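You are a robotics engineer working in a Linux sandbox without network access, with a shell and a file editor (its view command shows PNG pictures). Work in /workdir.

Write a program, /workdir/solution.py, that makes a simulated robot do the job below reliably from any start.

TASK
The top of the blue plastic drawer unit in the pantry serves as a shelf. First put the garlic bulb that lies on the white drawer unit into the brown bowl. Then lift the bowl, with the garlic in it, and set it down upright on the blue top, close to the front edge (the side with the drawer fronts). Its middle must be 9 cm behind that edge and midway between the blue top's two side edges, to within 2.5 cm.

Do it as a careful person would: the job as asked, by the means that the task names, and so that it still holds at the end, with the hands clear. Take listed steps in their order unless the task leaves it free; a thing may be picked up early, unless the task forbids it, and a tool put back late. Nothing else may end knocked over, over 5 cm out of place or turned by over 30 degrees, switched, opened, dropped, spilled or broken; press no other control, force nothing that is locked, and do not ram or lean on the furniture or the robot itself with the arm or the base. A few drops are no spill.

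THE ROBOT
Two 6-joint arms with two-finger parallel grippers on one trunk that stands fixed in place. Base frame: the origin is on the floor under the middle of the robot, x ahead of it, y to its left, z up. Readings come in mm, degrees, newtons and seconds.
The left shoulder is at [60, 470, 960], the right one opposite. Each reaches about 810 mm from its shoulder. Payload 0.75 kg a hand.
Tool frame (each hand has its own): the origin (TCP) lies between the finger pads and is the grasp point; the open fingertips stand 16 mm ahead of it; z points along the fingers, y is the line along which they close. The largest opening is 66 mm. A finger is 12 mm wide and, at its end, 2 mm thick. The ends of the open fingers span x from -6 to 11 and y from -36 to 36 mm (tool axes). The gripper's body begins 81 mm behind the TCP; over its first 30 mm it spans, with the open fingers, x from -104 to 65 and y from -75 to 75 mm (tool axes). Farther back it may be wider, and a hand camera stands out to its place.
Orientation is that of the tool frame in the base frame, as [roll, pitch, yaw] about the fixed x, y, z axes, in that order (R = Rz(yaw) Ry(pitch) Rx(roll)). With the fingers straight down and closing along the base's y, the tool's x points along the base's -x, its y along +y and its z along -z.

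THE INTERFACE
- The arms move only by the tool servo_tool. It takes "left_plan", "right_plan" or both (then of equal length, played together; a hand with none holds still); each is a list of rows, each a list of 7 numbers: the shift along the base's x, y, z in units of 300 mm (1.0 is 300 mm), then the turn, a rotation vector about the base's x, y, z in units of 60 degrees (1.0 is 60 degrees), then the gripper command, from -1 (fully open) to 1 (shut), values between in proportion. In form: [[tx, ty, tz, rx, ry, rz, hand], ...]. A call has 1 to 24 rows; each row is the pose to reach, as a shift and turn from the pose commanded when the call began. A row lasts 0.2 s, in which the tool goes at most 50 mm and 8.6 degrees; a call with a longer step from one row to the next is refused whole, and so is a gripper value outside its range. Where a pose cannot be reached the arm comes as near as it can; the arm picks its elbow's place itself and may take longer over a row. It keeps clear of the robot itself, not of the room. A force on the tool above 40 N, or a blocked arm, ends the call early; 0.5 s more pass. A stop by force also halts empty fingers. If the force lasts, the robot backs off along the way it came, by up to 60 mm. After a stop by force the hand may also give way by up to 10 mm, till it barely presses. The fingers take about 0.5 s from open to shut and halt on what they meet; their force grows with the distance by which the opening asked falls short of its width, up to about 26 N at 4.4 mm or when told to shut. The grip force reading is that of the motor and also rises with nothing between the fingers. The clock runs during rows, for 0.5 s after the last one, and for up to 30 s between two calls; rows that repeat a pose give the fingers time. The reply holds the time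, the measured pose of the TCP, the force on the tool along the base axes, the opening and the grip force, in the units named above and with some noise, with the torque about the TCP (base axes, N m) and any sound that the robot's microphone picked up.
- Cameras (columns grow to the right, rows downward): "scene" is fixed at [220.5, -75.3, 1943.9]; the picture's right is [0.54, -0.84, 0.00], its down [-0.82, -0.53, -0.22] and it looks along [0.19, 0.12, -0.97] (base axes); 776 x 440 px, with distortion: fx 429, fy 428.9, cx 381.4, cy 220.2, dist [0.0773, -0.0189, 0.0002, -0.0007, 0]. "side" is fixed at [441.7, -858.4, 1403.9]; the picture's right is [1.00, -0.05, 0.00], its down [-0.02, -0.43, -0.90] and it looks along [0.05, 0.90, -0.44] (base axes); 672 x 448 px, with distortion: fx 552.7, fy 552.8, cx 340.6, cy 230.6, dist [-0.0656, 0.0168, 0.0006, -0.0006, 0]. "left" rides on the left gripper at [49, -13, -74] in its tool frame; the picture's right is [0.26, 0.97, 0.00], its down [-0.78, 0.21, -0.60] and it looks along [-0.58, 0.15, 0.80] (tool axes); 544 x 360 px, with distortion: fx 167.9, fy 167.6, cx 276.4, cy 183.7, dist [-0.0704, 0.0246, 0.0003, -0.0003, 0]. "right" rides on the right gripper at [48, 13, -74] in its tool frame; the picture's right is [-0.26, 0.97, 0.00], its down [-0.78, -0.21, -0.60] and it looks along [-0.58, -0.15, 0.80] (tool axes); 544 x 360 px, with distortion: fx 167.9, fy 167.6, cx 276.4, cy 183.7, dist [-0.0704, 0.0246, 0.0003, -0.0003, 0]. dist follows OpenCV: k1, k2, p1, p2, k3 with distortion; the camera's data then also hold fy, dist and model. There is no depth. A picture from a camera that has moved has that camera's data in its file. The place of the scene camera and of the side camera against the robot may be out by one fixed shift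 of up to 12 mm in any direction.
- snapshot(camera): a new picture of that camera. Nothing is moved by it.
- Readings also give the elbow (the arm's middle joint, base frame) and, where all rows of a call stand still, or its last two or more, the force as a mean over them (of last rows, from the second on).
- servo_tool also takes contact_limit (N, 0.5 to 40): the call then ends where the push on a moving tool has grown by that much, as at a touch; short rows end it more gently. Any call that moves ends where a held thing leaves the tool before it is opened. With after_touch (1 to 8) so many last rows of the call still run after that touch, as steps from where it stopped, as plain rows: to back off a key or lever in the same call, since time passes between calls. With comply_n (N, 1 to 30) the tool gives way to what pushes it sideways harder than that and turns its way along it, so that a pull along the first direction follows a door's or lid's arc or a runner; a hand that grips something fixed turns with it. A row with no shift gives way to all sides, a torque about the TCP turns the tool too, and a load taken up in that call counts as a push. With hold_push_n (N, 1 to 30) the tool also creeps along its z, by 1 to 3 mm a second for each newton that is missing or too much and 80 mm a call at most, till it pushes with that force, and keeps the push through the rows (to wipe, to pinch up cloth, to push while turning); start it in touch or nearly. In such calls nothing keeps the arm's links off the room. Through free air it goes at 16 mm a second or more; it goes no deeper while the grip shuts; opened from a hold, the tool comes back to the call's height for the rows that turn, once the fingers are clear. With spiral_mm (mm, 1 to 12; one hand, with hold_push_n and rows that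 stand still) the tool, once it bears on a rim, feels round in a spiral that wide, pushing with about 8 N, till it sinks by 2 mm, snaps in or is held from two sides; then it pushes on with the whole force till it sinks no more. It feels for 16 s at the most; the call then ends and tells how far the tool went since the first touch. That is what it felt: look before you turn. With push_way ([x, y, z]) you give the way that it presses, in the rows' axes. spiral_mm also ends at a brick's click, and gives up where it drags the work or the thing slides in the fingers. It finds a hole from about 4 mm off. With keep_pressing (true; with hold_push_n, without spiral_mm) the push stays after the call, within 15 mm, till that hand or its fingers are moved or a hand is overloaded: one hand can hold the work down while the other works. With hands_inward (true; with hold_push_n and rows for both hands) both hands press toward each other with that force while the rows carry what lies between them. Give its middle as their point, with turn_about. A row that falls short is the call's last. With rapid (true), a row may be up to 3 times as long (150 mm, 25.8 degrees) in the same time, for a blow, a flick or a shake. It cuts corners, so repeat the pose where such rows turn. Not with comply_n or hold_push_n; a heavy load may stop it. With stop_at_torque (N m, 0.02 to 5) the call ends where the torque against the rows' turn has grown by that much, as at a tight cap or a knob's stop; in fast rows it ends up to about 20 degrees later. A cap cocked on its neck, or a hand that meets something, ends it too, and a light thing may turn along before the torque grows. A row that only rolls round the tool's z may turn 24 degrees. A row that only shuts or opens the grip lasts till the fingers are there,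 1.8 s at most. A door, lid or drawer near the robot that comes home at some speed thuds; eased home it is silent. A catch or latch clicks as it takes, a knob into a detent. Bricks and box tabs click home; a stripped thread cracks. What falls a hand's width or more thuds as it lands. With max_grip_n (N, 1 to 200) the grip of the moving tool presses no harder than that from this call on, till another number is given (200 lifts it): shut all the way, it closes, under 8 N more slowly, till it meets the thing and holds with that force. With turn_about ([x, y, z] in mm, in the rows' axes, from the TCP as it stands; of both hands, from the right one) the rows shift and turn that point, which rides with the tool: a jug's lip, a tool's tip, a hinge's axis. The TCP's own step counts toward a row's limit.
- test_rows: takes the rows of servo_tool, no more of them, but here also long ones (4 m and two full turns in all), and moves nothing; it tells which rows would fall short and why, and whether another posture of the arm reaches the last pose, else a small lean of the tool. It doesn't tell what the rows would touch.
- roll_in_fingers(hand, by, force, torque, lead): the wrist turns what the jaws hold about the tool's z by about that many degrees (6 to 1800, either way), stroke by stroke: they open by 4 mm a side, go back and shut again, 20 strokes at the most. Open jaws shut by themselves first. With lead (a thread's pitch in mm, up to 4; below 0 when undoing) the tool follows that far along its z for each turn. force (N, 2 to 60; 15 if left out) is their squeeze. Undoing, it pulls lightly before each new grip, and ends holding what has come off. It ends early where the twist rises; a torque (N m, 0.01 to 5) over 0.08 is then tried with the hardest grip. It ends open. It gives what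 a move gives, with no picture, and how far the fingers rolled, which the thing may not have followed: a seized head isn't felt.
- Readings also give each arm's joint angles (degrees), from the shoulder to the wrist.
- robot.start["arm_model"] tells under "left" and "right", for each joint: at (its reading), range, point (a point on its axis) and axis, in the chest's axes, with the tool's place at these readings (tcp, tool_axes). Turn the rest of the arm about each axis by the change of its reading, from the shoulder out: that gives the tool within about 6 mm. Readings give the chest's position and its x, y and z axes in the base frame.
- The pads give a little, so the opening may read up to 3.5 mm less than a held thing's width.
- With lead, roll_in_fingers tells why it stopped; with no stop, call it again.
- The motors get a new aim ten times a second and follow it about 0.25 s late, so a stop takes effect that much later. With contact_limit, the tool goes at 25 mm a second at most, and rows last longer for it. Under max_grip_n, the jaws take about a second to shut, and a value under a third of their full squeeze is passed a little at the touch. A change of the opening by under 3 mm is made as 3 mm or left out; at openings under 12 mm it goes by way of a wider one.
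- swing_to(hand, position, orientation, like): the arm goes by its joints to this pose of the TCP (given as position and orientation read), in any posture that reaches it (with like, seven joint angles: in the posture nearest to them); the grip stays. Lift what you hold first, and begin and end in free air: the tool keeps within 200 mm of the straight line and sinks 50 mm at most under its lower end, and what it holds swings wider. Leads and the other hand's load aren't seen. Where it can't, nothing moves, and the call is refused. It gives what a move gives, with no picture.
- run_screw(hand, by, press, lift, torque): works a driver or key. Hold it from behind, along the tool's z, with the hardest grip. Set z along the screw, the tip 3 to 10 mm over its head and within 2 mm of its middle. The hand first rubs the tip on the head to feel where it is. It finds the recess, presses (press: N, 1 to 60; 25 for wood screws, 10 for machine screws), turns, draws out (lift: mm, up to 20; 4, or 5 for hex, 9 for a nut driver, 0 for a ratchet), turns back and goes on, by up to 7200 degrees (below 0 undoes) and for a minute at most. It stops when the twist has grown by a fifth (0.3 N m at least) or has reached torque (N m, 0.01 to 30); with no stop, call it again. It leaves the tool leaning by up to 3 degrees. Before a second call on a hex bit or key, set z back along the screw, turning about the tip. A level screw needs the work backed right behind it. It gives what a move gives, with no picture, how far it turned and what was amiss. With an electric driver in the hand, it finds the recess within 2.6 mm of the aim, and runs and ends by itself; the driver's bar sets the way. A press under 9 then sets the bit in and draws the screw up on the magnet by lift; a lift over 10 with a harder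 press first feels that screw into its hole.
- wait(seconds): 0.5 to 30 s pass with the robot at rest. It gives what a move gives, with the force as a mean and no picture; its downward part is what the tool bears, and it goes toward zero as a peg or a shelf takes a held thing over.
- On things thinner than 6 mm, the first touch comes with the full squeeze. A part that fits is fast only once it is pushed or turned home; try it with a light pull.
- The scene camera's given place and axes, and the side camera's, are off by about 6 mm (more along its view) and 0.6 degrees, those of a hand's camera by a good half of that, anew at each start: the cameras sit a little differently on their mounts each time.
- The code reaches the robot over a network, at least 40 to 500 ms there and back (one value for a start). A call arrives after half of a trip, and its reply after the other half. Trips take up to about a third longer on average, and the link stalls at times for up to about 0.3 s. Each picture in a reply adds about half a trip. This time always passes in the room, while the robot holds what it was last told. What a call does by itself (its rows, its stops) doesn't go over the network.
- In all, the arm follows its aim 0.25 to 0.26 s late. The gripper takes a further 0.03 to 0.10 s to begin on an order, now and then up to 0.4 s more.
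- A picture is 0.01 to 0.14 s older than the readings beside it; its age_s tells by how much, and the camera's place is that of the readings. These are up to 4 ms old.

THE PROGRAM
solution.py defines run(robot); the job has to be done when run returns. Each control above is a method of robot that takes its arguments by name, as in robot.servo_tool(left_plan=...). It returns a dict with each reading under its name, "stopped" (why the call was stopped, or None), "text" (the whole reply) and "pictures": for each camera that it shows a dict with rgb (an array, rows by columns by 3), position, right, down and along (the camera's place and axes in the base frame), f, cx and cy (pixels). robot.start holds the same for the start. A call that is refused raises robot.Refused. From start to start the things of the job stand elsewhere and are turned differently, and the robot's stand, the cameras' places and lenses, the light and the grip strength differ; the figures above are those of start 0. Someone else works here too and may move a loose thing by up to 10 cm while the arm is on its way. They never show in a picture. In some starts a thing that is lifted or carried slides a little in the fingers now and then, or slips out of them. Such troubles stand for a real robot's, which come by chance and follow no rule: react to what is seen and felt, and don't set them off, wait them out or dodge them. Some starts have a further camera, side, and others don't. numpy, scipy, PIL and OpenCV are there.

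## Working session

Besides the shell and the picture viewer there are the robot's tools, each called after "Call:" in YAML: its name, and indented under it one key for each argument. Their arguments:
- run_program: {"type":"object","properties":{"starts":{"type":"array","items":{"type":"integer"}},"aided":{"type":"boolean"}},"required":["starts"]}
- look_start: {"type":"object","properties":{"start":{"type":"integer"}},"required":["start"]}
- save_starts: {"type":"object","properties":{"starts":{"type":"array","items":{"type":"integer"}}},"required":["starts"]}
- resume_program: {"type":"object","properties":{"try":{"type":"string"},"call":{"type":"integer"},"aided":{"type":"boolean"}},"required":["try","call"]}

Start 0 reads:
clock: 0.0
left_position: [403.9, 437.9, 1084.9]
left_orientation: [179.9, -0.6, -180.0]
left_force: [-0.7, -0.2, -0.2]
left_moment: [0.0, -0.01, 0.03]
left_width: 66.0
left_grasp_force: 0.1
left_joint angles: [5.3, -2.1, 0.0, 87.7, -0.1, 95.0, 5.3]
left_elbow: [108.1, 465.0, 1261.9]
right_position: [300.5, -469.8, 1157.7]
right_orientation: [-180.0, -0.5, 179.9]
right_force: [-0.4, -0.3, -0.9]
right_moment: [0.02, -0.06, -0.01]
right_width: 66.0
right_grasp_force: 0.1
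right_joint angles: [0.0, -19.2, 0.0, 90.8, 0.0, 108.9, 0.1]
right_elbow: [17.9, -469.9, 1263.0]
chest position: [-0.1, -0.0, 959.9]
chest axes: [[1.0, 0.0, 0.0], [0.0, 1.0, 0.0], [0.0, 0.0, 1.0]]
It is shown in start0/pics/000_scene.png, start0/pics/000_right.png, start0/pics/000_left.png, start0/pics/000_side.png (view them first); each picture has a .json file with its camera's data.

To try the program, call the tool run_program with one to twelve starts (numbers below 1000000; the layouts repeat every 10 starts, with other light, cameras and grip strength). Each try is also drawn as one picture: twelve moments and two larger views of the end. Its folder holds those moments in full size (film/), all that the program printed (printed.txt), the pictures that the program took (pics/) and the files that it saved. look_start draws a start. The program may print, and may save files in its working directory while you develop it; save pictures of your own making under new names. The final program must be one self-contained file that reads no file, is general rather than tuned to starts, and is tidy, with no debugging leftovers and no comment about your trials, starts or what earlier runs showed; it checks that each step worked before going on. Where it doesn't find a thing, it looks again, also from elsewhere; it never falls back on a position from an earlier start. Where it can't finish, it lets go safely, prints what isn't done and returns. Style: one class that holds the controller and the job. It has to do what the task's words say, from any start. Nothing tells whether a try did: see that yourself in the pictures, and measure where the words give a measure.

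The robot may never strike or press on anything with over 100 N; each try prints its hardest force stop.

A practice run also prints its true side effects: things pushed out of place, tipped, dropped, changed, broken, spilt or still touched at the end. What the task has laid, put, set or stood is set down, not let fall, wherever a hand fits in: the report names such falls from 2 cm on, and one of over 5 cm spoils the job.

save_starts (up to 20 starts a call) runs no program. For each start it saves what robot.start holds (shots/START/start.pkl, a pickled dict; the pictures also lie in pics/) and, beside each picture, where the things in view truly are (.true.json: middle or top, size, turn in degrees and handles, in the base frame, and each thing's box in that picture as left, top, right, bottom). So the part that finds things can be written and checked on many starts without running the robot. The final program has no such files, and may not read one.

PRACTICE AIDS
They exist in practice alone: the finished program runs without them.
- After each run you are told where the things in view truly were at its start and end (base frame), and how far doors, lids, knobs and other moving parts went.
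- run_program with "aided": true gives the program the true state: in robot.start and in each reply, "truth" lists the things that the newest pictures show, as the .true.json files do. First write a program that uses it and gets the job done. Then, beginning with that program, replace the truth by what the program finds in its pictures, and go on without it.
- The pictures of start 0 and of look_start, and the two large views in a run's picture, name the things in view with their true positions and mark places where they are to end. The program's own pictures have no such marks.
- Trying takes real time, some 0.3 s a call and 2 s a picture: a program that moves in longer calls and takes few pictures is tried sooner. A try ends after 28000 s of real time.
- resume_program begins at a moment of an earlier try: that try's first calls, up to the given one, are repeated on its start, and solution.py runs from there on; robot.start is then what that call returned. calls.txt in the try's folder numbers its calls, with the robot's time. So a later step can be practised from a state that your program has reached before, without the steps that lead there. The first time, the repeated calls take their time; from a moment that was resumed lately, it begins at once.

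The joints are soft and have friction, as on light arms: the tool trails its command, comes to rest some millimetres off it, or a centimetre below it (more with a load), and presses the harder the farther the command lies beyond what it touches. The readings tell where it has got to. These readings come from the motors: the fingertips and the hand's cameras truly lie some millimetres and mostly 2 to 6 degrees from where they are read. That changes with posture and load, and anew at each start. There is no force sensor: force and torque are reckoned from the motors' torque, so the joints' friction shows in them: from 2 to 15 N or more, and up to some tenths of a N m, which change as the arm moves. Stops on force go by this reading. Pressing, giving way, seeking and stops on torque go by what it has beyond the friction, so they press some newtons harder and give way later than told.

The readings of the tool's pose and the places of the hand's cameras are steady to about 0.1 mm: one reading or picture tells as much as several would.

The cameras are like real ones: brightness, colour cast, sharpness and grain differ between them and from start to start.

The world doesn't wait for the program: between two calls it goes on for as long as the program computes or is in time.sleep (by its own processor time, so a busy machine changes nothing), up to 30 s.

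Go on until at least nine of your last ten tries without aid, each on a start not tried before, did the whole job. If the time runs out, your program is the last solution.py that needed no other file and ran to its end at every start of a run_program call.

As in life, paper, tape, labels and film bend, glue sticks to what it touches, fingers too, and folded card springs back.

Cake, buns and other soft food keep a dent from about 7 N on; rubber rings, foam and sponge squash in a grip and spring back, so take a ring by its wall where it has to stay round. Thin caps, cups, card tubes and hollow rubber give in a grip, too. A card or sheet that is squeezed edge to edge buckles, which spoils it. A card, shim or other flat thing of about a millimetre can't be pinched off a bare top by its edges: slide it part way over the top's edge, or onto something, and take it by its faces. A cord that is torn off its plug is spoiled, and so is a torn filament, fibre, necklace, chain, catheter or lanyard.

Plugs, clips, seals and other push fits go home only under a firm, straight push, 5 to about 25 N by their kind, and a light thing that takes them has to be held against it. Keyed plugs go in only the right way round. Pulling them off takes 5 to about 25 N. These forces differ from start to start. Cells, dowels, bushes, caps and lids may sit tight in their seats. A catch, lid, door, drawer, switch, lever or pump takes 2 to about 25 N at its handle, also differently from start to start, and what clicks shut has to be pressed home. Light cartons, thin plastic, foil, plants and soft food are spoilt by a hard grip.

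```bash
cd /workdir; ls -laR . | head -50; cat start0/pics/*.json; nproc; free -g; python3 -V
```

```text
.:
total 16
drwxr-xr-x  4 agent agent 4096 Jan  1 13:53 .
drwxr-xr-x 22 root  root  4096 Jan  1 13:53 ..
drwxr-xr-x  2 agent agent 4096 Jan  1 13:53 pics
drwxr-xr-x  3 agent agent 4096 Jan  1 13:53 start0

./pics:
total 8
drwxr-xr-x 2 agent agent 4096 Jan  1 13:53 .
drwxr-xr-x 4 agent agent 4096 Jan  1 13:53 ..

./start0:
total 12
drwxr-xr-x 3 agent agent 4096 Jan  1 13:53 .
drwxr-xr-x 4 agent agent 4096 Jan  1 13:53 ..
drwxr-xr-x 2 agent agent 4096 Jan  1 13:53 pics

./start0/pics:
total 1388
drwxr-xr-x 2 agent agent   4096 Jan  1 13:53 .
drwxr-xr-x 3 agent agent   4096 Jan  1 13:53 ..
-rw-r--r-- 1 agent agent    274 Jan  1  1970 000_left.json
-rw-r--r-- 1 agent agent 263069 Jan  1  1970 000_left.png
-rw-r--r-- 1 agent agent    278 Jan  1  1970 000_right.json
-rw-r--r-- 1 agent agent 250298 Jan  1  1970 000_right.png
-rw-r--r-- 1 agent agent    275 Jan  1  1970 000_scene.json
-rw-r--r-- 1 agent agent 468692 Jan  1  1970 000_scene.png
-rw-r--r-- 1 agent agent    275 Jan  1  1970 000_side.json
-rw-r--r-- 1 agent agent 401821 Jan  1  1970 000_side.png
{"position": [355.3, 425.3, 1159.7], "right": [-0.2577, 0.9662, 0.0046], "down": [0.7814, 0.2055, 0.5893], "along": [0.5683, 0.1555, -0.8079], "f": 167.9, "cx": 276.4, "cy": 183.7, "fy": 167.6, "dist": [-0.0704, 0.0246, 0.0003, -0.0003, 0], "model": "radial", "age_s": 0.03}{"position": [252.6, -456.7, 1233.0], "right": [0.2561, 0.9667, -0.0017], "down": [0.7808, -0.2057, 0.5899], "along": [0.5699, -0.1524, -0.8075], "f": 167.9, "cx": 276.4, "cy": 183.7, "fy": 167.6, "dist": [-0.0704, 0.0246, 0.0003, -0.0003, 0], "model": "radial", "age_s": 0.037}{"position": [220.5, -75.3, 1943.9], "right": [0.5432, -0.8396, 0.0], "down":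 [-0.8182, -0.5294, -0.2242], "along": [0.1882, 0.1218, -0.9745], "f": 429.0, "cx": 381.4, "cy": 220.2, "fy": 428.9, "dist": [0.0773, -0.0189, 0.0002, -0.0007, 0], "model": "radial", "age_s": 0.027}{"position": [441.7, -858.4, 1403.9], "right": [0.9986, -0.0537, 0.0], "down": [-0.0234, -0.435, -0.9001], "along": [0.0483, 0.8988, -0.4357], "f": 552.7, "cx": 340.6, "cy": 230.6, "fy": 552.8, "dist": [-0.0656, 0.0168, 0.0006, -0.0006, 0], "model": "radial", "age_s": 0.017}2
               total        used        free      shared  buff/cache   available
Mem:               3           0           3           0           0           3
Swap:              0           0           0
Python 3.13.15
```

View /workdir/start0/pics/000_scene.png

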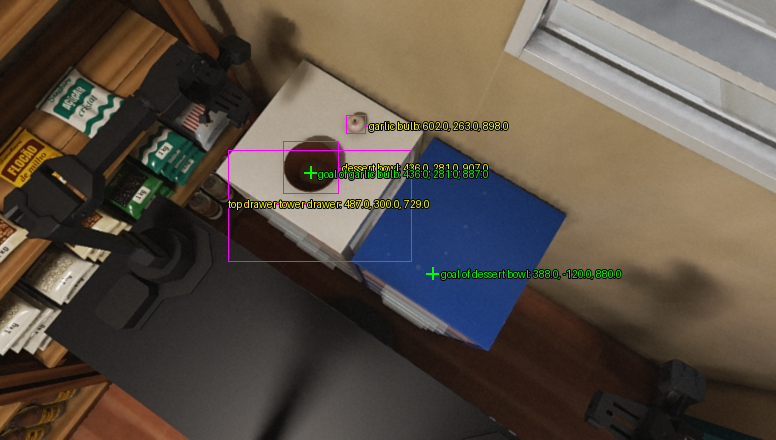

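View /workdir/start0/pics/000_side.png

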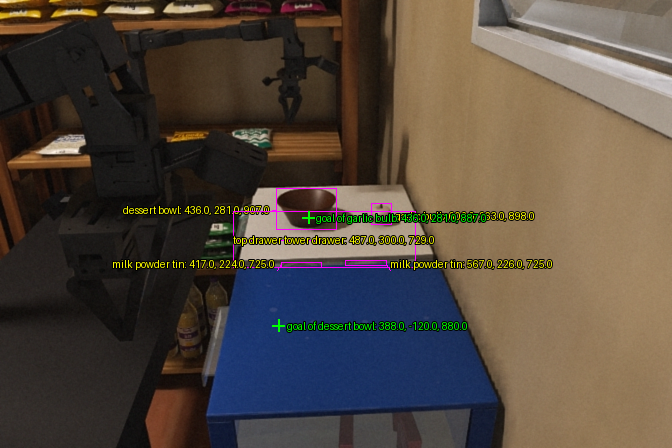

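View /workdir/start0/pics/000_left.png

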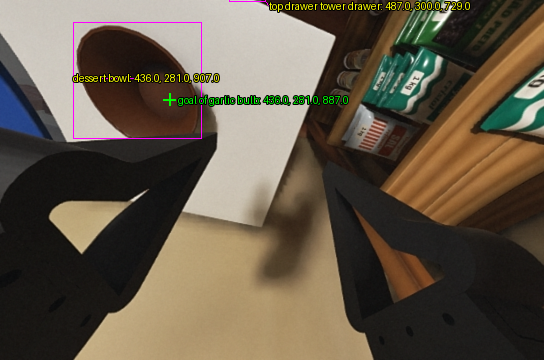

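View /workdir/start0/pics/000_right.png

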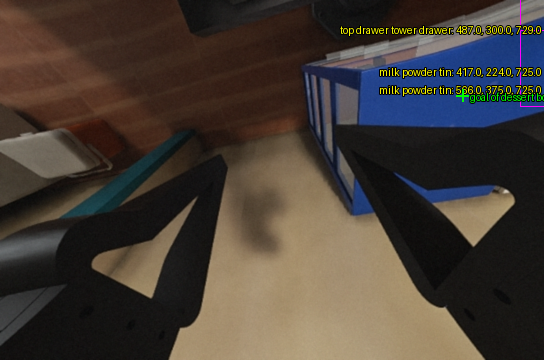

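Call:
save_starts:
  starts: [0,1,2,3,4,5,6,7,8,9,10,11,12,13,14,15,16,17,18,19]

```text
shots/0: start.pkl, pics/000_scene.true.json, pics/000_right.true.json, pics/000_left.true.json, pics/000_side.true.json
shots/1: start.pkl, pics/000_scene.true.json, pics/000_right.true.json, pics/000_left.true.json, pics/000_side.true.json
shots/2: start.pkl, pics/000_scene.true.json, pics/000_right.true.json, pics/000_left.true.json, pics/000_side.true.json
shots/3: start.pkl, pics/000_scene.true.json, pics/000_right.true.json, pics/000_left.true.json, pics/000_side.true.json
shots/4: start.pkl, pics/000_scene.true.json, pics/000_right.true.json, pics/000_left.true.json, pics/000_side.true.json
shots/5: start.pkl, pics/000_scene.true.json, pics/000_right.true.json, pics/000_left.true.json, pics/000_side.true.json
shots/6: start.pkl, pics/000_scene.true.json, pics/000_right.true.json, pics/000_left.true.json, pics/000_side.true.json
shots/7: start.pkl, pics/000_scene.true.json, pics/000_right.true.json, pics/000_left.true.json, pics/000_side.true.json
shots/8: start.pkl, pics/000_scene.true.json, pics/000_right.true.json, pics/000_left.true.json, pics/000_side.true.json
shots/9: start.pkl, pics/000_scene.true.json, pics/000_right.true.json, pics/000_left.true.json, pics/000_side.true.json
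shots/10: start.pkl, pics/000_scene.true.json, pics/000_right.true.json, pics/000_left.true.json, pics/000_side.true.json
shots/11: start.pkl, pics/000_scene.true.json, pics/000_right.true.json, pics/000_left.true.json, pics/000_side.true.json
shots/12: start.pkl, pics/000_scene.true.json, pics/000_right.true.json, pics/000_left.true.json, pics/000_side.true.json
shots/13: start.pkl, pics/000_scene.true.json, pics/000_right.true.json, pics/000_left.true.json, pics/000_side.true.json
shots/14: start.pkl, pics/000_scene.true.json, pics/000_right.true.json, pics/000_left.true.json, pics/000_side.true.json
shots/15: start.pkl, pics/000_scene.true.json, pics/000_right.true.json, pics/000_left.true.json, pics/000_side.true.json
shots/16: start.pkl, pics/000_scene.true.json, pics/000_right.true.json, pics/000_left.true.json, pics/000_side.true.json
shots/17: start.pkl, pics/000_scene.true.json, pics/000_right.true.json, pics/000_left.true.json, pics/000_side.true.json
shots/18: start.pkl, pics/000_scene.true.json, pics/000_right.true.json, pics/000_left.true.json, pics/000_side.true.json
shots/19: start.pkl, pics/000_scene.true.json, pics/000_right.true.json, pics/000_left.true.json, pics/000_side.true.json
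```

```bash
cd /workdir; ls shots/0 shots/0/pics; cat shots/0/pics/000_scene.true.json; echo; cat shots/0/pics/000_side.true.json; echo; python3 -c "
import pickle,pprint
d=pickle.load(open('shots/0/start.pkl','rb'))
for k,v in d.items():
    if k=='pictures':
        for c,p in v.items(): print(c,{a:(b if a!='rgb' else b.shape) for a,b in p.items()})
    else: print(k, ':', v)
"; pip list 2>/dev/null
```

```text
shots/0:
pics
start.pkl

shots/0/pics:
000_left.json
000_left.png
000_left.true.json
000_right.json
000_right.png
000_right.true.json
000_scene.json
000_scene.png
000_scene.true.json
000_side.json
000_side.png
000_side.true.json
{"time_s": 0.0, "things": [{"name": "garlic bulb", "centre": [602.0, 263.0, 898.0], "size": [49.0, 49.0, 37.0], "yaw": 59.0, "tilt": 0, "foot_top_z": [880.0, 917.0], "box": [346, 115, 365, 133]}, {"name": "dessert bowl", "centre": [436.0, 281.0, 907.0], "size": [130.0, 130.0, 53.0], "yaw": 178.0, "tilt": 0, "foot_top_z": [880.0, 933.0], "box": [283, 141, 338, 193]}, {"name": "party drawers top", "top": [495.0, -120.0, 880.0], "size": [378.0, 378.0], "yaw": -90.0}, {"name": "top drawer tower drawer", "centre": [487.0, 300.0, 729.0], "handles": [[277.0, 300.0, 845.0]], "moves": "slides", "axis": [-1.0, 0.0, 0.0], "now": -0.0, "shut_open": [0.0, 304.0], "box": [228, 150, 411, 261]}, {"name": "milk powder tin", "centre": [566.0, 375.0, 725.0], "size": [100.0, 100.0, 120.0], "yaw": 94.0, "tilt": 0, "foot_top_z": [665.0, 785.0]}, {"name": "milk powder tin", "centre": [417.0, 224.0, 725.0], "size": [100.0, 100.0, 120.0], "yaw": 106.0, "tilt": 0, "foot_top_z": [665.0, 785.0]}, {"name": "milk powder tin", "centre": [567.0, 226.0, 725.0], "size": [100.0, 100.0, 120.0], "yaw": 172.0, "tilt": 0, "foot_top_z": [665.0, 785.0]}]}
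{"time_s": 0.0, "things": [{"name": "garlic bulb", "centre": [602.0, 263.0, 898.0], "size": [49.0, 49.0, 37.0], "yaw": 59.0, "tilt": 0, "foot_top_z": [880.0, 917.0], "box": [371, 203, 391, 224]}, {"name": "dessert bowl", "centre": [436.0, 281.0, 907.0], "size": [130.0, 130.0, 53.0], "yaw": 178.0, "tilt": 0, "foot_top_z": [880.0, 933.0], "box": [276, 188, 336, 229]}, {"name": "party drawers top", "top": [495.0, -120.0, 880.0], "size": [378.0, 378.0], "yaw": -90.0}, {"name": "top drawer tower drawer", "centre": [487.0, 300.0, 729.0], "handles": [[277.0, 300.0, 845.0]], "moves": "slides", "axis": [-1.0, 0.0, 0.0], "now": -0.0, "shut_open": [0.0, 304.0], "box": [233, 211, 415, 267]}, {"name": "milk powder tin", "centre": [566.0, 375.0, 725.0], "size": [100.0, 100.0, 120.0], "yaw": 94.0, "tilt": 0, "foot_top_z": [665.0, 785.0]}, {"name": "milk powder tin", "centre": [417.0, 224.0, 725.0], "size": [100.0, 100.0, 120.0], "yaw": 106.0, "tilt": 0, "foot_top_z": [665.0, 785.0], "box": [281, 262, 321, 267]}, {"name": "milk powder tin", "centre": [567.0, 226.0, 725.0], "size": [100.0, 100.0, 120.0], "yaw": 172.0, "tilt": 0, "foot_top_z": [665.0, 785.0], "box": [345, 260, 386, 265]}]}
stopped : None
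text : clock: 0.0
left_position: [403.9, 437.9, 1084.9]
left_orientation: [179.9, -0.6, -180.0]
left_force: [-0.7, -0.2, -0.2]
left_moment: [0.0, -0.01, 0.03]
left_width: 66.0
left_grasp_force: 0.1
left_joint angles: [5.3, -2.1, 0.0, 87.7, -0.1, 95.0, 5.3]
left_elbow: [108.1, 465.0, 1261.9]
right_position: [300.5, -469.8, 1157.7]
right_orientation: [-180.0, -0.5, 179.9]
right_force: [-0.4, -0.3, -0.9]
right_moment: [0.02, -0.06, -0.01]
right_width: 66.0
right_grasp_force: 0.1
right_joint angles: [0.0, -19.2, 0.0, 90.8, 0.0, 108.9, 0.1]
right_elbow: [17.9, -469.9, 1263.0]
chest position: [-0.1, -0.0, 959.9]
chest axes: [[1.0, 0.0, 0.0], [0.0, 1.0, 0.0], [0.0, 0.0, 1.0]]
clock : 0.0
left_position : [403.9, 437.9, 1084.9]
left_orientation : [179.9, -0.6, -180.0]
left_force : [-0.7, -0.2, -0.2]
left_moment : [0.0, -0.01, 0.03]
left_width : 66.0
left_grasp_force : 0.1
left_joint angles : [5.3, -2.1, 0.0, 87.7, -0.1, 95.0, 5.3]
left_elbow : [108.1, 465.0, 1261.9]
right_position : [300.5, -469.8, 1157.7]
right_orientation : [-180.0, -0.5, 179.9]
right_force : [-0.4, -0.3, -0.9]
right_moment : [0.02, -0.06, -0.01]
right_width : 66.0
right_grasp_force : 0.1
right_joint angles : [0.0, -19.2, 0.0, 90.8, 0.0, 108.9, 0.1]
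right_elbow : [17.9, -469.9, 1263.0]
chest position : [-0.1, -0.0, 959.9]
chest axes : [[1.0, 0.0, 0.0], [0.0, 1.0, 0.0], [0.0, 0.0, 1.0]]
scene {'position': array([ 220.5,  -75.3, 1943.9]), 'right': array([ 0.5432, -0.8396,  0.    ]), 'down': array([-0.8182, -0.5294, -0.2242]), 'along': array([ 0.1882,  0.1218, -0.9745]), 'f': 429.0, 'cx': 381.4, 'cy': 220.2, 'fy': 428.9, 'dist': array([ 0.0773, -0.0189,  0.0002, -0.0007,  0.    ]), 'model': 'radial', 'age_s': 0.027, 'rgb': (440, 776, 3)}
right {'position': array([ 252.6, -456.7, 1233. ]), 'right': array([ 0.2561,  0.9667, -0.0017]), 'down': array([ 0.7808, -0.2057,  0.5899]), 'along': array([ 0.5699, -0.1524, -0.8075]), 'f': 167.9, 'cx': 276.4, 'cy': 183.7, 'fy': 167.6, 'dist': array([-0.0704,  0.0246,  0.0003, -0.0003,  0.    ]), 'model': 'radial', 'age_s': 0.037, 'rgb': (360, 544, 3)}
left {'position': array([ 355.3,  425.3, 1159.7]), 'right': array([-0.2577,  0.9662,  0.0046]), 'down': array([0.7814, 0.2055, 0.5893]), 'along': array([ 0.5683,  0.1555, -0.8079]), 'f': 167.9, 'cx': 276.4, 'cy': 183.7, 'fy': 167.6, 'dist': array([-0.0704,  0.0246,  0.0003, -0.0003,  0.    ]), 'model': 'radial', 'age_s': 0.03, 'rgb': (360, 544, 3)}
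side {'position': array([ 441.7, -858.4, 1403.9]), 'right': array([ 0.9986, -0.0537,  0.    ]), 'down': array([-0.0234, -0.435 , -0.9001]), 'along': array([ 0.0483,  0.8988, -0.4357]), 'f': 552.7, 'cx': 340.6, 'cy': 230.6, 'fy': 552.8, 'dist': array([-0.0656,  0.0168,  0.0006, -0.0006,  0.    ]), 'model': 'radial', 'age_s': 0.017, 'rgb': (448, 672, 3)}
arm_model : {'left': {'at': [5.35, -2.12, 0.0, 87.75, -0.06, 95.02, 5.31], 'range': [[-175.0, 175.0], [-104.0, 70.0], [0.0, 0.0], [2.0, 178.0], [-175.0, 175.0], [-105.0, 126.0], [-175.0, 175.0]], 'point': [[60.0, 470.0, -48.0], [60.0, 470.0, 0.0], [60.0, 470.0, 0.0], [108.2, 465.5, 302.0], [306.8, 446.9, 317.2], [406.0, 437.6, 324.8], [404.9, 437.8, 220.1]], 'axis': [[0.0, 0.0, -1.0], [0.0932, 0.9956, 0.0], [0.0, 0.0, 0.0], [0.0932, 0.9956, 0.0], [-0.9928, 0.0929, -0.0762], [0.0931, 0.9957, 0.001], [0.0113, -0.002, 0.9999]], 'slides': [False, False, False, False, False, False, False], 'tcp': [403.9, 438.0, 125.1], 'tool_axes': [[-0.9999, -0.0003, 0.0105], [-0.0003, 1.0, 0.002], [-0.0105, 0.002, -0.9999]]}, 'right': {'at': [0.04, -19.18, 0.0, 90.82, 0.02, 108.93, 0.1], 'range': [[-175.0, 175.0], [-104.0, 70.0], [0.0, 0.0], [2.0, 178.0], [-175.0, 175.0], [-105.0, 126.0], [-175.0, 175.0]], 'point': [[60.0, -470.0, -48.1], [60.0, -470.0, 0.0], [60.0, -470.0, 0.0], [17.7, -470.0, 302.9], [207.5, -469.9, 365.9], [302.4, -469.8, 397.4], [301.4, -469.8, 292.6]], 'axis': [[0.0, 0.0, 1.0], [-0.0008, 1.0, 0.0], [0.0, 0.0, 0.0], [-0.0008, 1.0, 0.0], [0.9491, 0.0007, 0.3149], [-0.0009, 1.0, 0.0002], [-0.01, 0.0002, -1.0]], 'slides': [False, False, False, False, False, False, False], 'tcp': [300.5, -469.8, 197.6], 'tool_axes': [[-1.0, 0.0016, 0.0092], [0.0016, 1.0, 0.0002], [-0.0092, 0.0002, -1.0]]}}
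```

```bash
cd /workdir; cat > summ.py <<'E'
import pickle,json,sys,numpy as np
for s in map(int,sys.argv[1:]):
    d=pickle.load(open(f'shots/{s}/start.pkl','rb'))
    t=json.load(open(f'shots/{s}/pics/000_scene.true.json'))
    print('==',s,list(d['pictures']),'L',d['left_position'],'R',d['right_position'],'chest',d['chest position'], 'Lsh',d['arm_model']['left']['point'][1])
    print('   scene',d['pictures']['scene']['position'],d['pictures']['scene']['along'],d['pictures']['scene']['f'],d['pictures']['scene']['rgb'].shape,' side',d['pictures'].get('side',{}).get('position'))
    for th in t['things']:
        if 'milk' in th['name']: continue
        print('    ',{k:v for k,v in th.items() if k not in('moves','shut_open')})
E
python3 summ.py $(seq 0 19)
python3 -c "
from PIL import Image
import numpy as np
for name,rng in (('a',range(0,6)),('b',range(6,12))):
    W=Image.new('RGB',(1600,1400))
    for i,s in enumerate(rng):
        W.paste(Image.open(f'shots/{s}/pics/000_scene.png'),((i%2)*800,(i//2)*466))
    W.save(f'/tmp/m_{name}.png')
"
```

```text
== 0 ['scene', 'right', 'left', 'side'] L [403.9, 437.9, 1084.9] R [300.5, -469.8, 1157.7] chest [-0.1, -0.0, 959.9] Lsh [60.0, 470.0, 0.0]
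   scene [ 220.5  -75.3 1943.9] [ 0.1882  0.1218 -0.9745] 429.0 (440, 776, 3)  side [ 441.7 -858.4 1403.9]
     {'name': 'garlic bulb', 'centre': [602.0, 263.0, 898.0], 'size': [49.0, 49.0, 37.0], 'yaw': 59.0, 'tilt': 0, 'foot_top_z': [880.0, 917.0], 'box': [346, 115, 365, 133]}
     {'name': 'dessert bowl', 'centre': [436.0, 281.0, 907.0], 'size': [130.0, 130.0, 53.0], 'yaw': 178.0, 'tilt': 0, 'foot_top_z': [880.0, 933.0], 'box': [283, 141, 338, 193]}
     {'name': 'party drawers top', 'top': [495.0, -120.0, 880.0], 'size': [378.0, 378.0], 'yaw': -90.0}
     {'name': 'top drawer tower drawer', 'centre': [487.0, 300.0, 729.0], 'handles': [[277.0, 300.0, 845.0]], 'axis': [-1.0, 0.0, 0.0], 'now': -0.0, 'box': [228, 150, 411, 261]}
== 1 ['scene', 'right', 'left', 'side'] L [313.8, 277.3, 1158.2] R [284.3, -58.1, 1083.1] chest [-0.2, 0.0, 959.7] Lsh [60.0, 470.0, 0.0]
   scene [ 571.9  -91.7 1914. ] [-0.0196  0.1627 -0.9865] 416.1 (440, 776, 3)  side [ 336.5 -853.1 1238. ]
     {'name': 'garlic bulb', 'centre': [672.0, 250.0, 898.0], 'size': [49.0, 49.0, 37.0], 'yaw': 56.0, 'tilt': 0, 'foot_top_z': [880.0, 917.0], 'box': [430, 152, 450, 172]}
     {'name': 'dessert bowl', 'centre': [504.0, 188.0, 907.0], 'size': [130.0, 130.0, 53.0], 'yaw': 23.0, 'tilt': 0, 'foot_top_z': [880.0, 933.0], 'box': [343, 148, 398, 202]}
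     {'name': 'party drawers top', 'top': [545.0, -120.0, 880.0], 'size': [378.0, 378.0], 'yaw': -90.0}
     {'name': 'top party drawers party drawer', 'centre': [537.0, -120.0, 729.0], 'handles': [[327.0, -120.0, 845.0]], 'axis': [-1.0, 0.0, 0.0], 'now': 0.0, 'box': [279, 258, 299, 333]}
== 2 ['scene', 'right', 'left', 'side'] L [322.7, 266.8, 1085.5] R [288.0, -39.8, 1083.1] chest [-0.0, -0.0, 959.9] Lsh [60.0, 470.0, 0.0]
   scene [ 507.2   37.3 1932.5] [-0.1575 -0.0862 -0.9837] 526.6 (440, 776, 3)  side [  186.9 -1143.6  1426.7]
     {'name': 'garlic bulb', 'centre': [521.0, 219.0, 898.0], 'size': [49.0, 49.0, 37.0], 'yaw': -132.0, 'tilt': 0, 'foot_top_z': [880.0, 917.0], 'box': [444, 359, 470, 386]}
     {'name': 'dessert bowl', 'centre': [405.0, 261.0, 907.0], 'size': [130.0, 130.0, 53.0], 'yaw': -89.0, 'tilt': 0, 'foot_top_z': [880.0, 933.0], 'box': [471, 292, 543, 367]}
     {'name': 'party drawers top', 'top': [495.0, -120.0, 880.0], 'size': [378.0, 378.0], 'yaw': -90.0}
     {'name': 'top drawer tower drawer', 'centre': [487.0, 300.0, 729.0], 'handles': [[277.0, 300.0, 845.0]], 'axis': [-1.0, 0.0, 0.0], 'now': -0.0, 'box': [499, 258, 553, 296]}
     {'name': 'top party drawers party drawer', 'centre': [487.0, -120.0, 729.0], 'handles': [[277.0, -120.0, 845.0]], 'axis': [-1.0, 0.0, 0.0], 'now': 0.0, 'box': [322, 164, 400, 211]}
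== 3 ['scene', 'right', 'left', 'side'] L [362.5, 291.3, 1084.9] R [289.0, -26.8, 1082.9] chest [-0.2, -0.0, 959.9] Lsh [60.0, 470.0, 0.0]
   scene [ 325.9  -21.6 1923.7] [ 0.0981  0.0056 -0.9952] 490.7 (440, 776, 3)  side [-299.3  455.5 1257.3]
     {'name': 'garlic bulb', 'centre': [647.0, 134.0, 898.0], 'size': [49.0, 49.0, 37.0], 'yaw': -55.0, 'tilt': 0, 'foot_top_z': [880.0, 917.0], 'box': [308, 92, 332, 116]}
     {'name': 'dessert bowl', 'centre': [416.0, 210.0, 907.0], 'size': [130.0, 130.0, 53.0], 'yaw': 10.0, 'tilt': 0, 'foot_top_z': [880.0, 933.0], 'box': [237, 177, 305, 243]}
     {'name': 'party drawers top', 'top': [495.0, -120.0, 880.0], 'size': [378.0, 378.0], 'yaw': -90.0}
     {'name': 'top drawer tower drawer', 'centre': [487.0, 300.0, 729.0], 'handles': [[277.0, 300.0, 845.0]], 'axis': [-1.0, 0.0, 0.0], 'now': -0.0, 'box': [186, 118, 338, 280]}
     {'name': 'top party drawers party drawer', 'centre': [487.0, -120.0, 729.0], 'handles': [[277.0, -120.0, 845.0]], 'axis': [-1.0, 0.0, 0.0], 'now': 0.0, 'box': [426, 277, 473, 292]}
== 4 ['scene', 'right', 'left', 'side'] L [282.4, 213.9, 1124.5] R [288.8, -27.1, 1082.9] chest [0.1, -0.0, 959.9] Lsh [60.0, 470.0, 0.0]
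   scene [ 543.2   78.3 1931.7] [-0.1597 -0.111  -0.9809] 480.1 (440, 776, 3)  side [ 481.6 -797.  1406.6]
     {'name': 'garlic bulb', 'centre': [585.0, 205.0, 898.0], 'size': [49.0, 49.0, 37.0], 'yaw': -135.0, 'tilt': 0, 'foot_top_z': [880.0, 917.0], 'box': [403, 362, 427, 387]}
     {'name': 'dessert bowl', 'centre': [423.0, 259.0, 907.0], 'size': [130.0, 130.0, 53.0], 'yaw': 71.0, 'tilt': 0, 'foot_top_z': [880.0, 933.0], 'box': [449, 290, 517, 359]}
     {'name': 'party drawers top', 'top': [495.0, -120.0, 880.0], 'size': [378.0, 378.0], 'yaw': -90.0}
     {'name': 'top party drawers party drawer', 'centre': [487.0, -120.0, 729.0], 'handles': [[277.0, -120.0, 845.0]], 'axis': [-1.0, 0.0, 0.0], 'now': 0.0, 'box': [336, 152, 405, 202]}
== 5 ['scene', 'right', 'left', 'side'] L [320.3, 359.0, 1085.5] R [300.6, -470.7, 1158.2] chest [-0.0, -0.0, 959.9] Lsh [60.0, 470.0, 0.0]
   scene [ 495.8 -254.5 1916.8] [-0.1041  0.2794 -0.9545] 438.6 (440, 776, 3)  side [ 548.8 -895.8 1263.7]
     {'name': 'garlic bulb', 'centre': [591.0, 320.0, 898.0], 'size': [49.0, 49.0, 37.0], 'yaw': 90.0, 'tilt': 0, 'foot_top_z': [880.0, 917.0], 'box': [486, 136, 507, 155]}
     {'name': 'dessert bowl', 'centre': [441.0, 311.0, 907.0], 'size': [130.0, 130.0, 53.0], 'yaw': 161.0, 'tilt': 0, 'foot_top_z': [880.0, 933.0], 'box': [415, 100, 468, 148]}
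     {'name': 'party drawers top', 'top': [495.0, -70.0, 880.0], 'size': [378.0, 378.0], 'yaw': -90.0}
     {'name': 'top drawer tower drawer', 'centre': [487.0, 350.0, 729.0], 'handles': [[277.0, 350.0, 845.0]], 'axis': [-1.0, 0.0, 0.0], 'now': -0.0, 'box': [373, 78, 498, 222]}
== 6 ['scene', 'right', 'left', 'side'] L [277.1, 314.3, 1183.6] R [289.2, -25.1, 1082.7] chest [0.1, -0.1, 960.0] Lsh [60.0, 470.0, 0.0]
   scene [ 517.2  -15.5 1931.2] [ 0.0124  0.0921 -0.9957] 454.1 (440, 776, 3)  side [ 605.8 -800.1 1200.6]
     {'name': 'garlic bulb', 'centre': [700.0, 313.0, 898.0], 'size': [49.0, 49.0, 37.0], 'yaw': -114.0, 'tilt': 0, 'foot_top_z': [880.0, 917.0], 'box': [430, 103, 450, 125]}
     {'name': 'dessert bowl', 'centre': [452.0, 290.0, 907.0], 'size': [130.0, 130.0, 53.0], 'yaw': 22.0, 'tilt': 0, 'foot_top_z': [880.0, 933.0], 'box': [304, 104, 364, 163]}
     {'name': 'party drawers top', 'top': [545.0, -70.0, 880.0], 'size': [378.0, 378.0], 'yaw': -90.0}
     {'name': 'top party drawers party drawer', 'centre': [537.0, -70.0, 729.0], 'handles': [[327.0, -70.0, 845.0]], 'axis': [-1.0, 0.0, 0.0], 'now': 0.0, 'box': [296, 260, 315, 340]}
== 7 ['scene', 'right', 'left', 'side'] L [347.6, 233.0, 1084.6] R [290.0, -16.4, 1085.0] chest [-0.0, 0.0, 960.2] Lsh [60.0, 470.0, 0.0]
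   scene [ 515.9  -85.7 1924.8] [-0.1222  0.0622 -0.9906] 429.6 (440, 776, 3)  side [ 334.6 -861.2 1199.9]
     {'name': 'garlic bulb', 'centre': [604.0, 133.0, 898.0], 'size': [49.0, 49.0, 37.0], 'yaw': 150.0, 'tilt': 0, 'foot_top_z': [880.0, 917.0], 'box': [475, 265, 497, 285]}
     {'name': 'dessert bowl', 'centre': [427.0, 249.0, 907.0], 'size': [130.0, 130.0, 53.0], 'yaw': 88.0, 'tilt': 0, 'foot_top_z': [880.0, 933.0], 'box': [467, 156, 525, 212]}
     {'name': 'party drawers top', 'top': [495.0, -120.0, 880.0], 'size': [378.0, 378.0], 'yaw': -90.0}
     {'name': 'top drawer tower drawer', 'centre': [487.0, 300.0, 729.0], 'handles': [[277.0, 300.0, 845.0]], 'axis': [-1.0, 0.0, 0.0], 'now': -0.0, 'box': [418, 121, 495, 297]}
     {'name': 'top party drawers party drawer', 'centre': [487.0, -120.0, 729.0], 'handles': [[277.0, -120.0, 845.0]], 'axis': [-1.0, 0.0, 0.0], 'now': 0.0, 'box': [297, 187, 364, 227]}
== 8 ['scene', 'right', 'left', 'side'] L [311.7, 279.8, 1173.3] R [287.5, -38.8, 1082.8] chest [-0.1, 0.1, 959.9] Lsh [60.0, 470.0, 0.0]
   scene [ 608.1   22.6 1904.2] [-0.2166  0.0463 -0.9752] 462.6 (440, 776, 3)  side [ 462.8 -811.3 1209.3]
     {'name': 'garlic bulb', 'centre': [660.0, 191.0, 898.0], 'size': [49.0, 49.0, 37.0], 'yaw': -159.0, 'tilt': 0, 'foot_top_z': [880.0, 917.0], 'box': [453, 324, 477, 348]}
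     {'name': 'dessert bowl', 'centre': [403.0, 265.0, 907.0], 'size': [130.0, 130.0, 53.0], 'yaw': -109.0, 'tilt': 0, 'foot_top_z': [880.0, 933.0], 'box': [440, 179, 502, 239]}
     {'name': 'party drawers top', 'top': [495.0, -70.0, 880.0], 'size': [378.0, 378.0], 'yaw': -90.0}
     {'name': 'top party drawers party drawer', 'centre': [487.0, -70.0, 729.0], 'handles': [[277.0, -70.0, 845.0]], 'axis': [-1.0, 0.0, 0.0], 'now': 0.0, 'box': [275, 186, 352, 209]}
     {'name': 'jelly powder box', 'centre': [491.0, -171.0, 708.0], 'size': [70.0, 22.0, 85.0], 'yaw': -96.0, 'tilt': 0, 'foot_top_z': [665.0, 750.0]}
== 9 ['scene', 'right', 'left', 'side'] L [305.7, 179.4, 1085.0] R [279.8, -75.1, 1084.2] chest [0.1, 0.0, 960.1] Lsh [60.0, 470.0, 0.0]
   scene [ 549.6 -144.3 1901.9] [-0.0542  0.1905 -0.9802] 401.7 (440, 776, 3)  side [ 385.1 -820.9 1380.6]
     {'name': 'garlic bulb', 'centre': [573.0, 178.0, 898.0], 'size': [49.0, 49.0, 37.0], 'yaw': 127.0, 'tilt': 0, 'foot_top_z': [880.0, 917.0], 'box': [414, 171, 433, 189]}
     {'name': 'dessert bowl', 'centre': [436.0, 165.0, 907.0], 'size': [130.0, 130.0, 53.0], 'yaw': -22.0, 'tilt': 0, 'foot_top_z': [880.0, 933.0], 'box': [344, 141, 397, 192]}
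     {'name': 'party drawers top', 'top': [545.0, -120.0, 880.0], 'size': [378.0, 378.0], 'yaw': -90.0}
     {'name': 'top drawer tower drawer', 'centre': [537.0, 300.0, 729.0], 'handles': [[327.0, 300.0, 845.0]], 'axis': [-1.0, 0.0, 0.0], 'now': -0.0, 'box': [337, 91, 461, 230]}
     {'name': 'top party drawers party drawer', 'centre': [537.0, -120.0, 729.0], 'handles': [[327.0, -120.0, 845.0]], 'axis': [-1.0, 0.0, 0.0], 'now': 0.0, 'box': [288, 232, 316, 302]}
== 10 ['scene', 'right', 'left', 'side'] L [347.2, 321.3, 1086.2] R [288.4, -34.2, 1082.4] chest [-0.1, -0.0, 959.9] Lsh [60.0, 470.0, 0.0]
   scene [ 423.6  -65.7 1940.5] [-0.0435  0.095  -0.9945] 395.5 (440, 776, 3)  side [-302.8  499.  1263.6]
     {'name': 'garlic bulb', 'centre': [602.0, 263.0, 898.0], 'size': [49.0, 49.0, 37.0], 'yaw': 59.0, 'tilt': 0, 'foot_top_z': [880.0, 917.0], 'box': [485, 168, 504, 187]}
     {'name': 'dessert bowl', 'centre': [436.0, 281.0, 907.0], 'size': [130.0, 130.0, 53.0], 'yaw': 178.0, 'tilt': 0, 'foot_top_z': [880.0, 933.0], 'box': [416, 116, 468, 167]}
     {'name': 'party drawers top', 'top': [495.0, -120.0, 880.0], 'size': [378.0, 378.0], 'yaw': -90.0}
     {'name': 'top drawer tower drawer', 'centre': [487.0, 300.0, 729.0], 'handles': [[277.0, 300.0, 845.0]], 'axis': [-1.0, 0.0, 0.0], 'now': -0.0, 'box': [374, 92, 482, 241]}
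     {'name': 'top party drawers party drawer', 'centre': [487.0, -120.0, 729.0], 'handles': [[277.0, -120.0, 845.0]], 'axis': [-1.0, 0.0, 0.0], 'now': 0.0, 'box': [308, 231, 343, 292]}
== 11 ['scene', 'right', 'left', 'side'] L [327.5, 260.7, 1085.3] R [289.5, -20.7, 1082.5] chest [-0.1, -0.2, 960.0] Lsh [60.0, 470.0, 0.0]
   scene [ 599.2 -197.9 1893.5] [-0.0263  0.2211 -0.9749] 468.6 (440, 776, 3)  side [  370.5 -1145.9  1495.7]
     {'name': 'garlic bulb', 'centre': [672.0, 250.0, 898.0], 'size': [49.0, 49.0, 37.0], 'yaw': 56.0, 'tilt': 0, 'foot_top_z': [880.0, 917.0], 'box': [423, 119, 445, 142]}
     {'name': 'dessert bowl', 'centre': [504.0, 188.0, 907.0], 'size': [130.0, 130.0, 53.0], 'yaw': 23.0, 'tilt': 0, 'foot_top_z': [880.0, 933.0], 'box': [325, 113, 387, 171]}
     {'name': 'party drawers top', 'top': [545.0, -120.0, 880.0], 'size': [378.0, 378.0], 'yaw': -90.0}
     {'name': 'top drawer tower drawer', 'centre': [537.0, 300.0, 729.0], 'handles': [[327.0, 300.0, 845.0]], 'axis': [-1.0, 0.0, 0.0], 'now': -0.0, 'box': [283, 66, 440, 209]}
     {'name': 'top party drawers party drawer', 'centre': [537.0, -120.0, 729.0], 'handles': [[327.0, -120.0, 845.0]], 'axis': [-1.0, 0.0, 0.0], 'now': 0.0, 'box': [249, 237, 274, 321]}
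== 12 ['scene', 'right', 'left', 'side'] L [313.3, 277.9, 1118.8] R [300.7, -470.0, 1158.0] chest [-0.0, -0.1, 960.2] Lsh [60.0, 470.0, 0.0]
   scene [ 566.1 -266.4 1880.3] [-0.1849  0.2331 -0.9547] 393.7 (440, 776, 3)  side [-176.9  489.2 1326.6]
     {'name': 'garlic bulb', 'centre': [521.0, 219.0, 898.0], 'size': [49.0, 49.0, 37.0], 'yaw': -132.0, 'tilt': 0, 'foot_top_z': [880.0, 917.0], 'box': [469, 170, 487, 189]}
     {'name': 'dessert bowl', 'centre': [405.0, 261.0, 907.0], 'size': [130.0, 130.0, 53.0], 'yaw': -89.0, 'tilt': 0, 'foot_top_z': [880.0, 933.0], 'box': [430, 118, 480, 163]}
     {'name': 'party drawers top', 'top': [495.0, -120.0, 880.0], 'size': [378.0, 378.0], 'yaw': -90.0}
     {'name': 'top drawer tower drawer', 'centre': [487.0, 300.0, 729.0], 'handles': [[277.0, 300.0, 845.0]], 'axis': [-1.0, 0.0, 0.0], 'now': -0.0, 'box': [399, 98, 492, 251]}
== 13 ['scene', 'right', 'left', 'side'] L [376.8, 296.5, 1085.0] R [286.5, -46.4, 1083.1] chest [0.1, 0.2, 960.0] Lsh [60.0, 470.0, 0.0]
   scene [ 359.  -125.4 1919.7] [ 0.0539  0.1437 -0.9882] 560.5 (440, 776, 3)  side [  284.9 -1147.7  1477.5]
     {'name': 'garlic bulb', 'centre': [647.0, 134.0, 898.0], 'size': [49.0, 49.0, 37.0], 'yaw': -55.0, 'tilt': 0, 'foot_top_z': [880.0, 917.0], 'box': [460, 111, 487, 136]}
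     {'name': 'dessert bowl', 'centre': [416.0, 210.0, 907.0], 'size': [130.0, 130.0, 53.0], 'yaw': 10.0, 'tilt': 0, 'foot_top_z': [880.0, 933.0], 'box': [308, 86, 381, 157]}
     {'name': 'party drawers top', 'top': [495.0, -120.0, 880.0], 'size': [378.0, 378.0], 'yaw': -90.0}
     {'name': 'top drawer tower drawer', 'centre': [487.0, 300.0, 729.0], 'handles': [[277.0, 300.0, 845.0]], 'axis': [-1.0, 0.0, 0.0], 'now': -0.0, 'box': [248, 70, 474, 208]}
     {'name': 'top party drawers party drawer', 'centre': [487.0, -120.0, 729.0], 'handles': [[277.0, -120.0, 845.0]], 'axis': [-1.0, 0.0, 0.0], 'now': 0.0, 'box': [331, 273, 363, 366]}
== 14 ['scene', 'right', 'left', 'side'] L [398.3, 415.5, 1085.2] R [288.1, -34.0, 1083.2] chest [0.0, -0.0, 960.0] Lsh [60.0, 470.0, 0.0]
   scene [ 547.1   26.2 1960.3] [-0.169  -0.0096 -0.9856] 577.7 (440, 776, 3)  side [-309.1  527.  1351.8]
     {'name': 'garlic bulb', 'centre': [585.0, 205.0, 898.0], 'size': [49.0, 49.0, 37.0], 'yaw': -135.0, 'tilt': 0, 'foot_top_z': [880.0, 917.0], 'box': [469, 334, 498, 363]}
     {'name': 'dessert bowl', 'centre': [423.0, 259.0, 907.0], 'size': [130.0, 130.0, 53.0], 'yaw': 71.0, 'tilt': 0, 'foot_top_z': [880.0, 933.0], 'box': [482, 219, 559, 296]}
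     {'name': 'party drawers top', 'top': [495.0, -120.0, 880.0], 'size': [378.0, 378.0], 'yaw': -90.0}
     {'name': 'top drawer tower drawer', 'centre': [487.0, 300.0, 729.0], 'handles': [[277.0, 300.0, 845.0]], 'axis': [-1.0, 0.0, 0.0], 'now': -0.0, 'box': [423, 183, 584, 378]}
     {'name': 'top party drawers party drawer', 'centre': [487.0, -120.0, 729.0], 'handles': [[277.0, -120.0, 845.0]], 'axis': [-1.0, 0.0, 0.0], 'now': 0.0, 'box': [268, 170, 332, 184]}
== 15 ['scene', 'right', 'left', 'side'] L [347.9, 441.9, 1122.2] R [300.5, -470.6, 1158.0] chest [-0.2, 0.2, 959.9] Lsh [60.0, 470.0, 0.0]
   scene [ -51.6  154.4 2215.5] [ 0.346  -0.1407 -0.9276] 579.6 (440, 776, 3)  side [-374.5  387.9 1260.3]
     {'name': 'garlic bulb', 'centre': [591.0, 320.0, 898.0], 'size': [49.0, 49.0, 37.0], 'yaw': 90.0, 'tilt': 0, 'foot_top_z': [880.0, 917.0], 'box': [201, 211, 221, 231]}
     {'name': 'dessert bowl', 'centre': [441.0, 311.0, 907.0], 'size': [130.0, 130.0, 53.0], 'yaw': 161.0, 'tilt': 0, 'foot_top_z': [880.0, 933.0], 'box': [200, 243, 259, 300]}
     {'name': 'party drawers top', 'top': [495.0, -70.0, 880.0], 'size': [378.0, 378.0], 'yaw': -90.0}
     {'name': 'pantry window lever', 'centre': [650.0, -635.0, 1327.0], 'handles': [[631.0, -635.0, 1304.0]], 'axis': [0.0, 1.0, 0.0], 'pivot': [690.0, -300.0, 1397.0], 'now': 25.0}
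     {'name': 'top drawer tower drawer', 'centre': [487.0, 350.0, 729.0], 'handles': [[277.0, 350.0, 845.0]], 'axis': [-1.0, 0.0, 0.0], 'now': -0.0, 'box': [160, 309, 319, 381]}
== 16 ['scene', 'right', 'left', 'side'] L [348.0, 348.8, 1149.8] R [289.5, -21.0, 1082.5] chest [0.2, -0.1, 960.3] Lsh [60.0, 470.0, 0.0]
   scene [ 439.5 -194.  1898.2] [ 0.0214  0.3001 -0.9537] 468.3 (440, 776, 3)  side [ 163.6 -701.5 1380.9]
     {'name': 'garlic bulb', 'centre': [700.0, 313.0, 898.0], 'size': [49.0, 49.0, 37.0], 'yaw': -114.0, 'tilt': 0, 'foot_top_z': [880.0, 917.0], 'box': [472, 128, 492, 149]}
     {'name': 'dessert bowl', 'centre': [452.0, 290.0, 907.0], 'size': [130.0, 130.0, 53.0], 'yaw': 22.0, 'tilt': 0, 'foot_top_z': [880.0, 933.0], 'box': [349, 121, 408, 175]}
     {'name': 'party drawers top', 'top': [545.0, -70.0, 880.0], 'size': [378.0, 378.0], 'yaw': -90.0}
     {'name': 'top party drawers party drawer', 'centre': [537.0, -70.0, 729.0], 'handles': [[327.0, -70.0, 845.0]], 'axis': [-1.0, 0.0, 0.0], 'now': 0.0, 'box': [330, 273, 344, 357]}
== 17 ['scene', 'right', 'left', 'side'] L [348.7, 231.3, 1084.7] R [286.0, -50.7, 1083.7] chest [-0.0, -0.1, 960.0] Lsh [60.0, 470.0, 0.0]
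   scene [ 483.6 -146.7 1919.5] [-0.0948  0.1237 -0.9878] 410.3 (440, 776, 3)  side [ 416.4 -862.9 1210.1]
     {'name': 'garlic bulb', 'centre': [604.0, 133.0, 898.0], 'size': [49.0, 49.0, 37.0], 'yaw': 150.0, 'tilt': 0, 'foot_top_z': [880.0, 917.0], 'box': [475, 218, 496, 237]}
     {'name': 'dessert bowl', 'centre': [427.0, 249.0, 907.0], 'size': [130.0, 130.0, 53.0], 'yaw': 88.0, 'tilt': 0, 'foot_top_z': [880.0, 933.0], 'box': [430, 121, 485, 173]}
     {'name': 'party drawers top', 'top': [495.0, -120.0, 880.0], 'size': [378.0, 378.0], 'yaw': -90.0}
     {'name': 'top drawer tower drawer', 'centre': [487.0, 300.0, 729.0], 'handles': [[277.0, 300.0, 845.0]], 'axis': [-1.0, 0.0, 0.0], 'now': -0.0, 'box': [392, 92, 491, 253]}
     {'name': 'top party drawers party drawer', 'centre': [487.0, -120.0, 729.0], 'handles': [[277.0, -120.0, 845.0]], 'axis': [-1.0, 0.0, 0.0], 'now': 0.0, 'box': [300, 207, 344, 262]}
== 18 ['scene', 'right', 'left', 'side'] L [319.3, 270.7, 1085.7] R [290.1, -16.4, 1082.8] chest [0.0, -0.0, 959.9] Lsh [60.0, 470.0, 0.0]
   scene [ 509.3  161.9 1912.5] [-0.1157 -0.1435 -0.9829] 467.8 (440, 776, 3)  side [ 210.7 -740.7 1367.2]
     {'name': 'garlic bulb', 'centre': [660.0, 191.0, 898.0], 'size': [49.0, 49.0, 37.0], 'yaw': -159.0, 'tilt': 0, 'foot_top_z': [880.0, 917.0], 'box': [321, 349, 344, 374]}
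     {'name': 'dessert bowl', 'centre': [403.0, 265.0, 907.0], 'size': [130.0, 130.0, 53.0], 'yaw': -109.0, 'tilt': 0, 'foot_top_z': [880.0, 933.0], 'box': [418, 277, 480, 343]}
     {'name': 'party drawers top', 'top': [495.0, -70.0, 880.0], 'size': [378.0, 378.0], 'yaw': -90.0}
     {'name': 'top drawer tower drawer', 'centre': [487.0, 350.0, 729.0], 'handles': [[277.0, 350.0, 845.0]], 'axis': [-1.0, 0.0, 0.0], 'now': -0.0, 'box': [482, 272, 544, 341]}
     {'name': 'top party drawers party drawer', 'centre': [487.0, -70.0, 729.0], 'handles': [[277.0, -70.0, 845.0]], 'axis': [-1.0, 0.0, 0.0], 'now': 0.0, 'box': [366, 133, 419, 197]}
== 19 ['scene', 'right', 'left', 'side'] L [301.5, 186.4, 1085.3] R [287.2, -39.9, 1083.3] chest [-0.0, -0.1, 959.9] Lsh [60.0, 470.0, 0.0]
   scene [ 364.8 -155.4 1899.3] [ 0.126   0.21   -0.9695] 579.6 (440, 776, 3)  side [ 519.3 -875.4 1196.5]
     {'name': 'garlic bulb', 'centre': [573.0, 178.0, 898.0], 'size': [49.0, 49.0, 37.0], 'yaw': 127.0, 'tilt': 0, 'foot_top_z': [880.0, 917.0], 'box': [363, 130, 389, 157]}
     {'name': 'dessert bowl', 'centre': [436.0, 165.0, 907.0], 'size': [130.0, 130.0, 53.0], 'yaw': -22.0, 'tilt': 0, 'foot_top_z': [880.0, 933.0], 'box': [273, 144, 350, 218]}
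     {'name': 'party drawers top', 'top': [545.0, -120.0, 880.0], 'size': [378.0, 378.0], 'yaw': -90.0}
     {'name': 'top drawer tower drawer', 'centre': [537.0, 300.0, 729.0], 'handles': [[327.0, 300.0, 845.0]], 'axis': [-1.0, 0.0, 0.0], 'now': -0.0, 'box': [210, 118, 451, 245]}
     {'name': 'top party drawers party drawer', 'centre': [537.0, -120.0, 729.0], 'handles': [[327.0, -120.0, 845.0]], 'axis': [-1.0, 0.0, 0.0], 'now': 0.0, 'box': [316, 308, 381, 407]}
```

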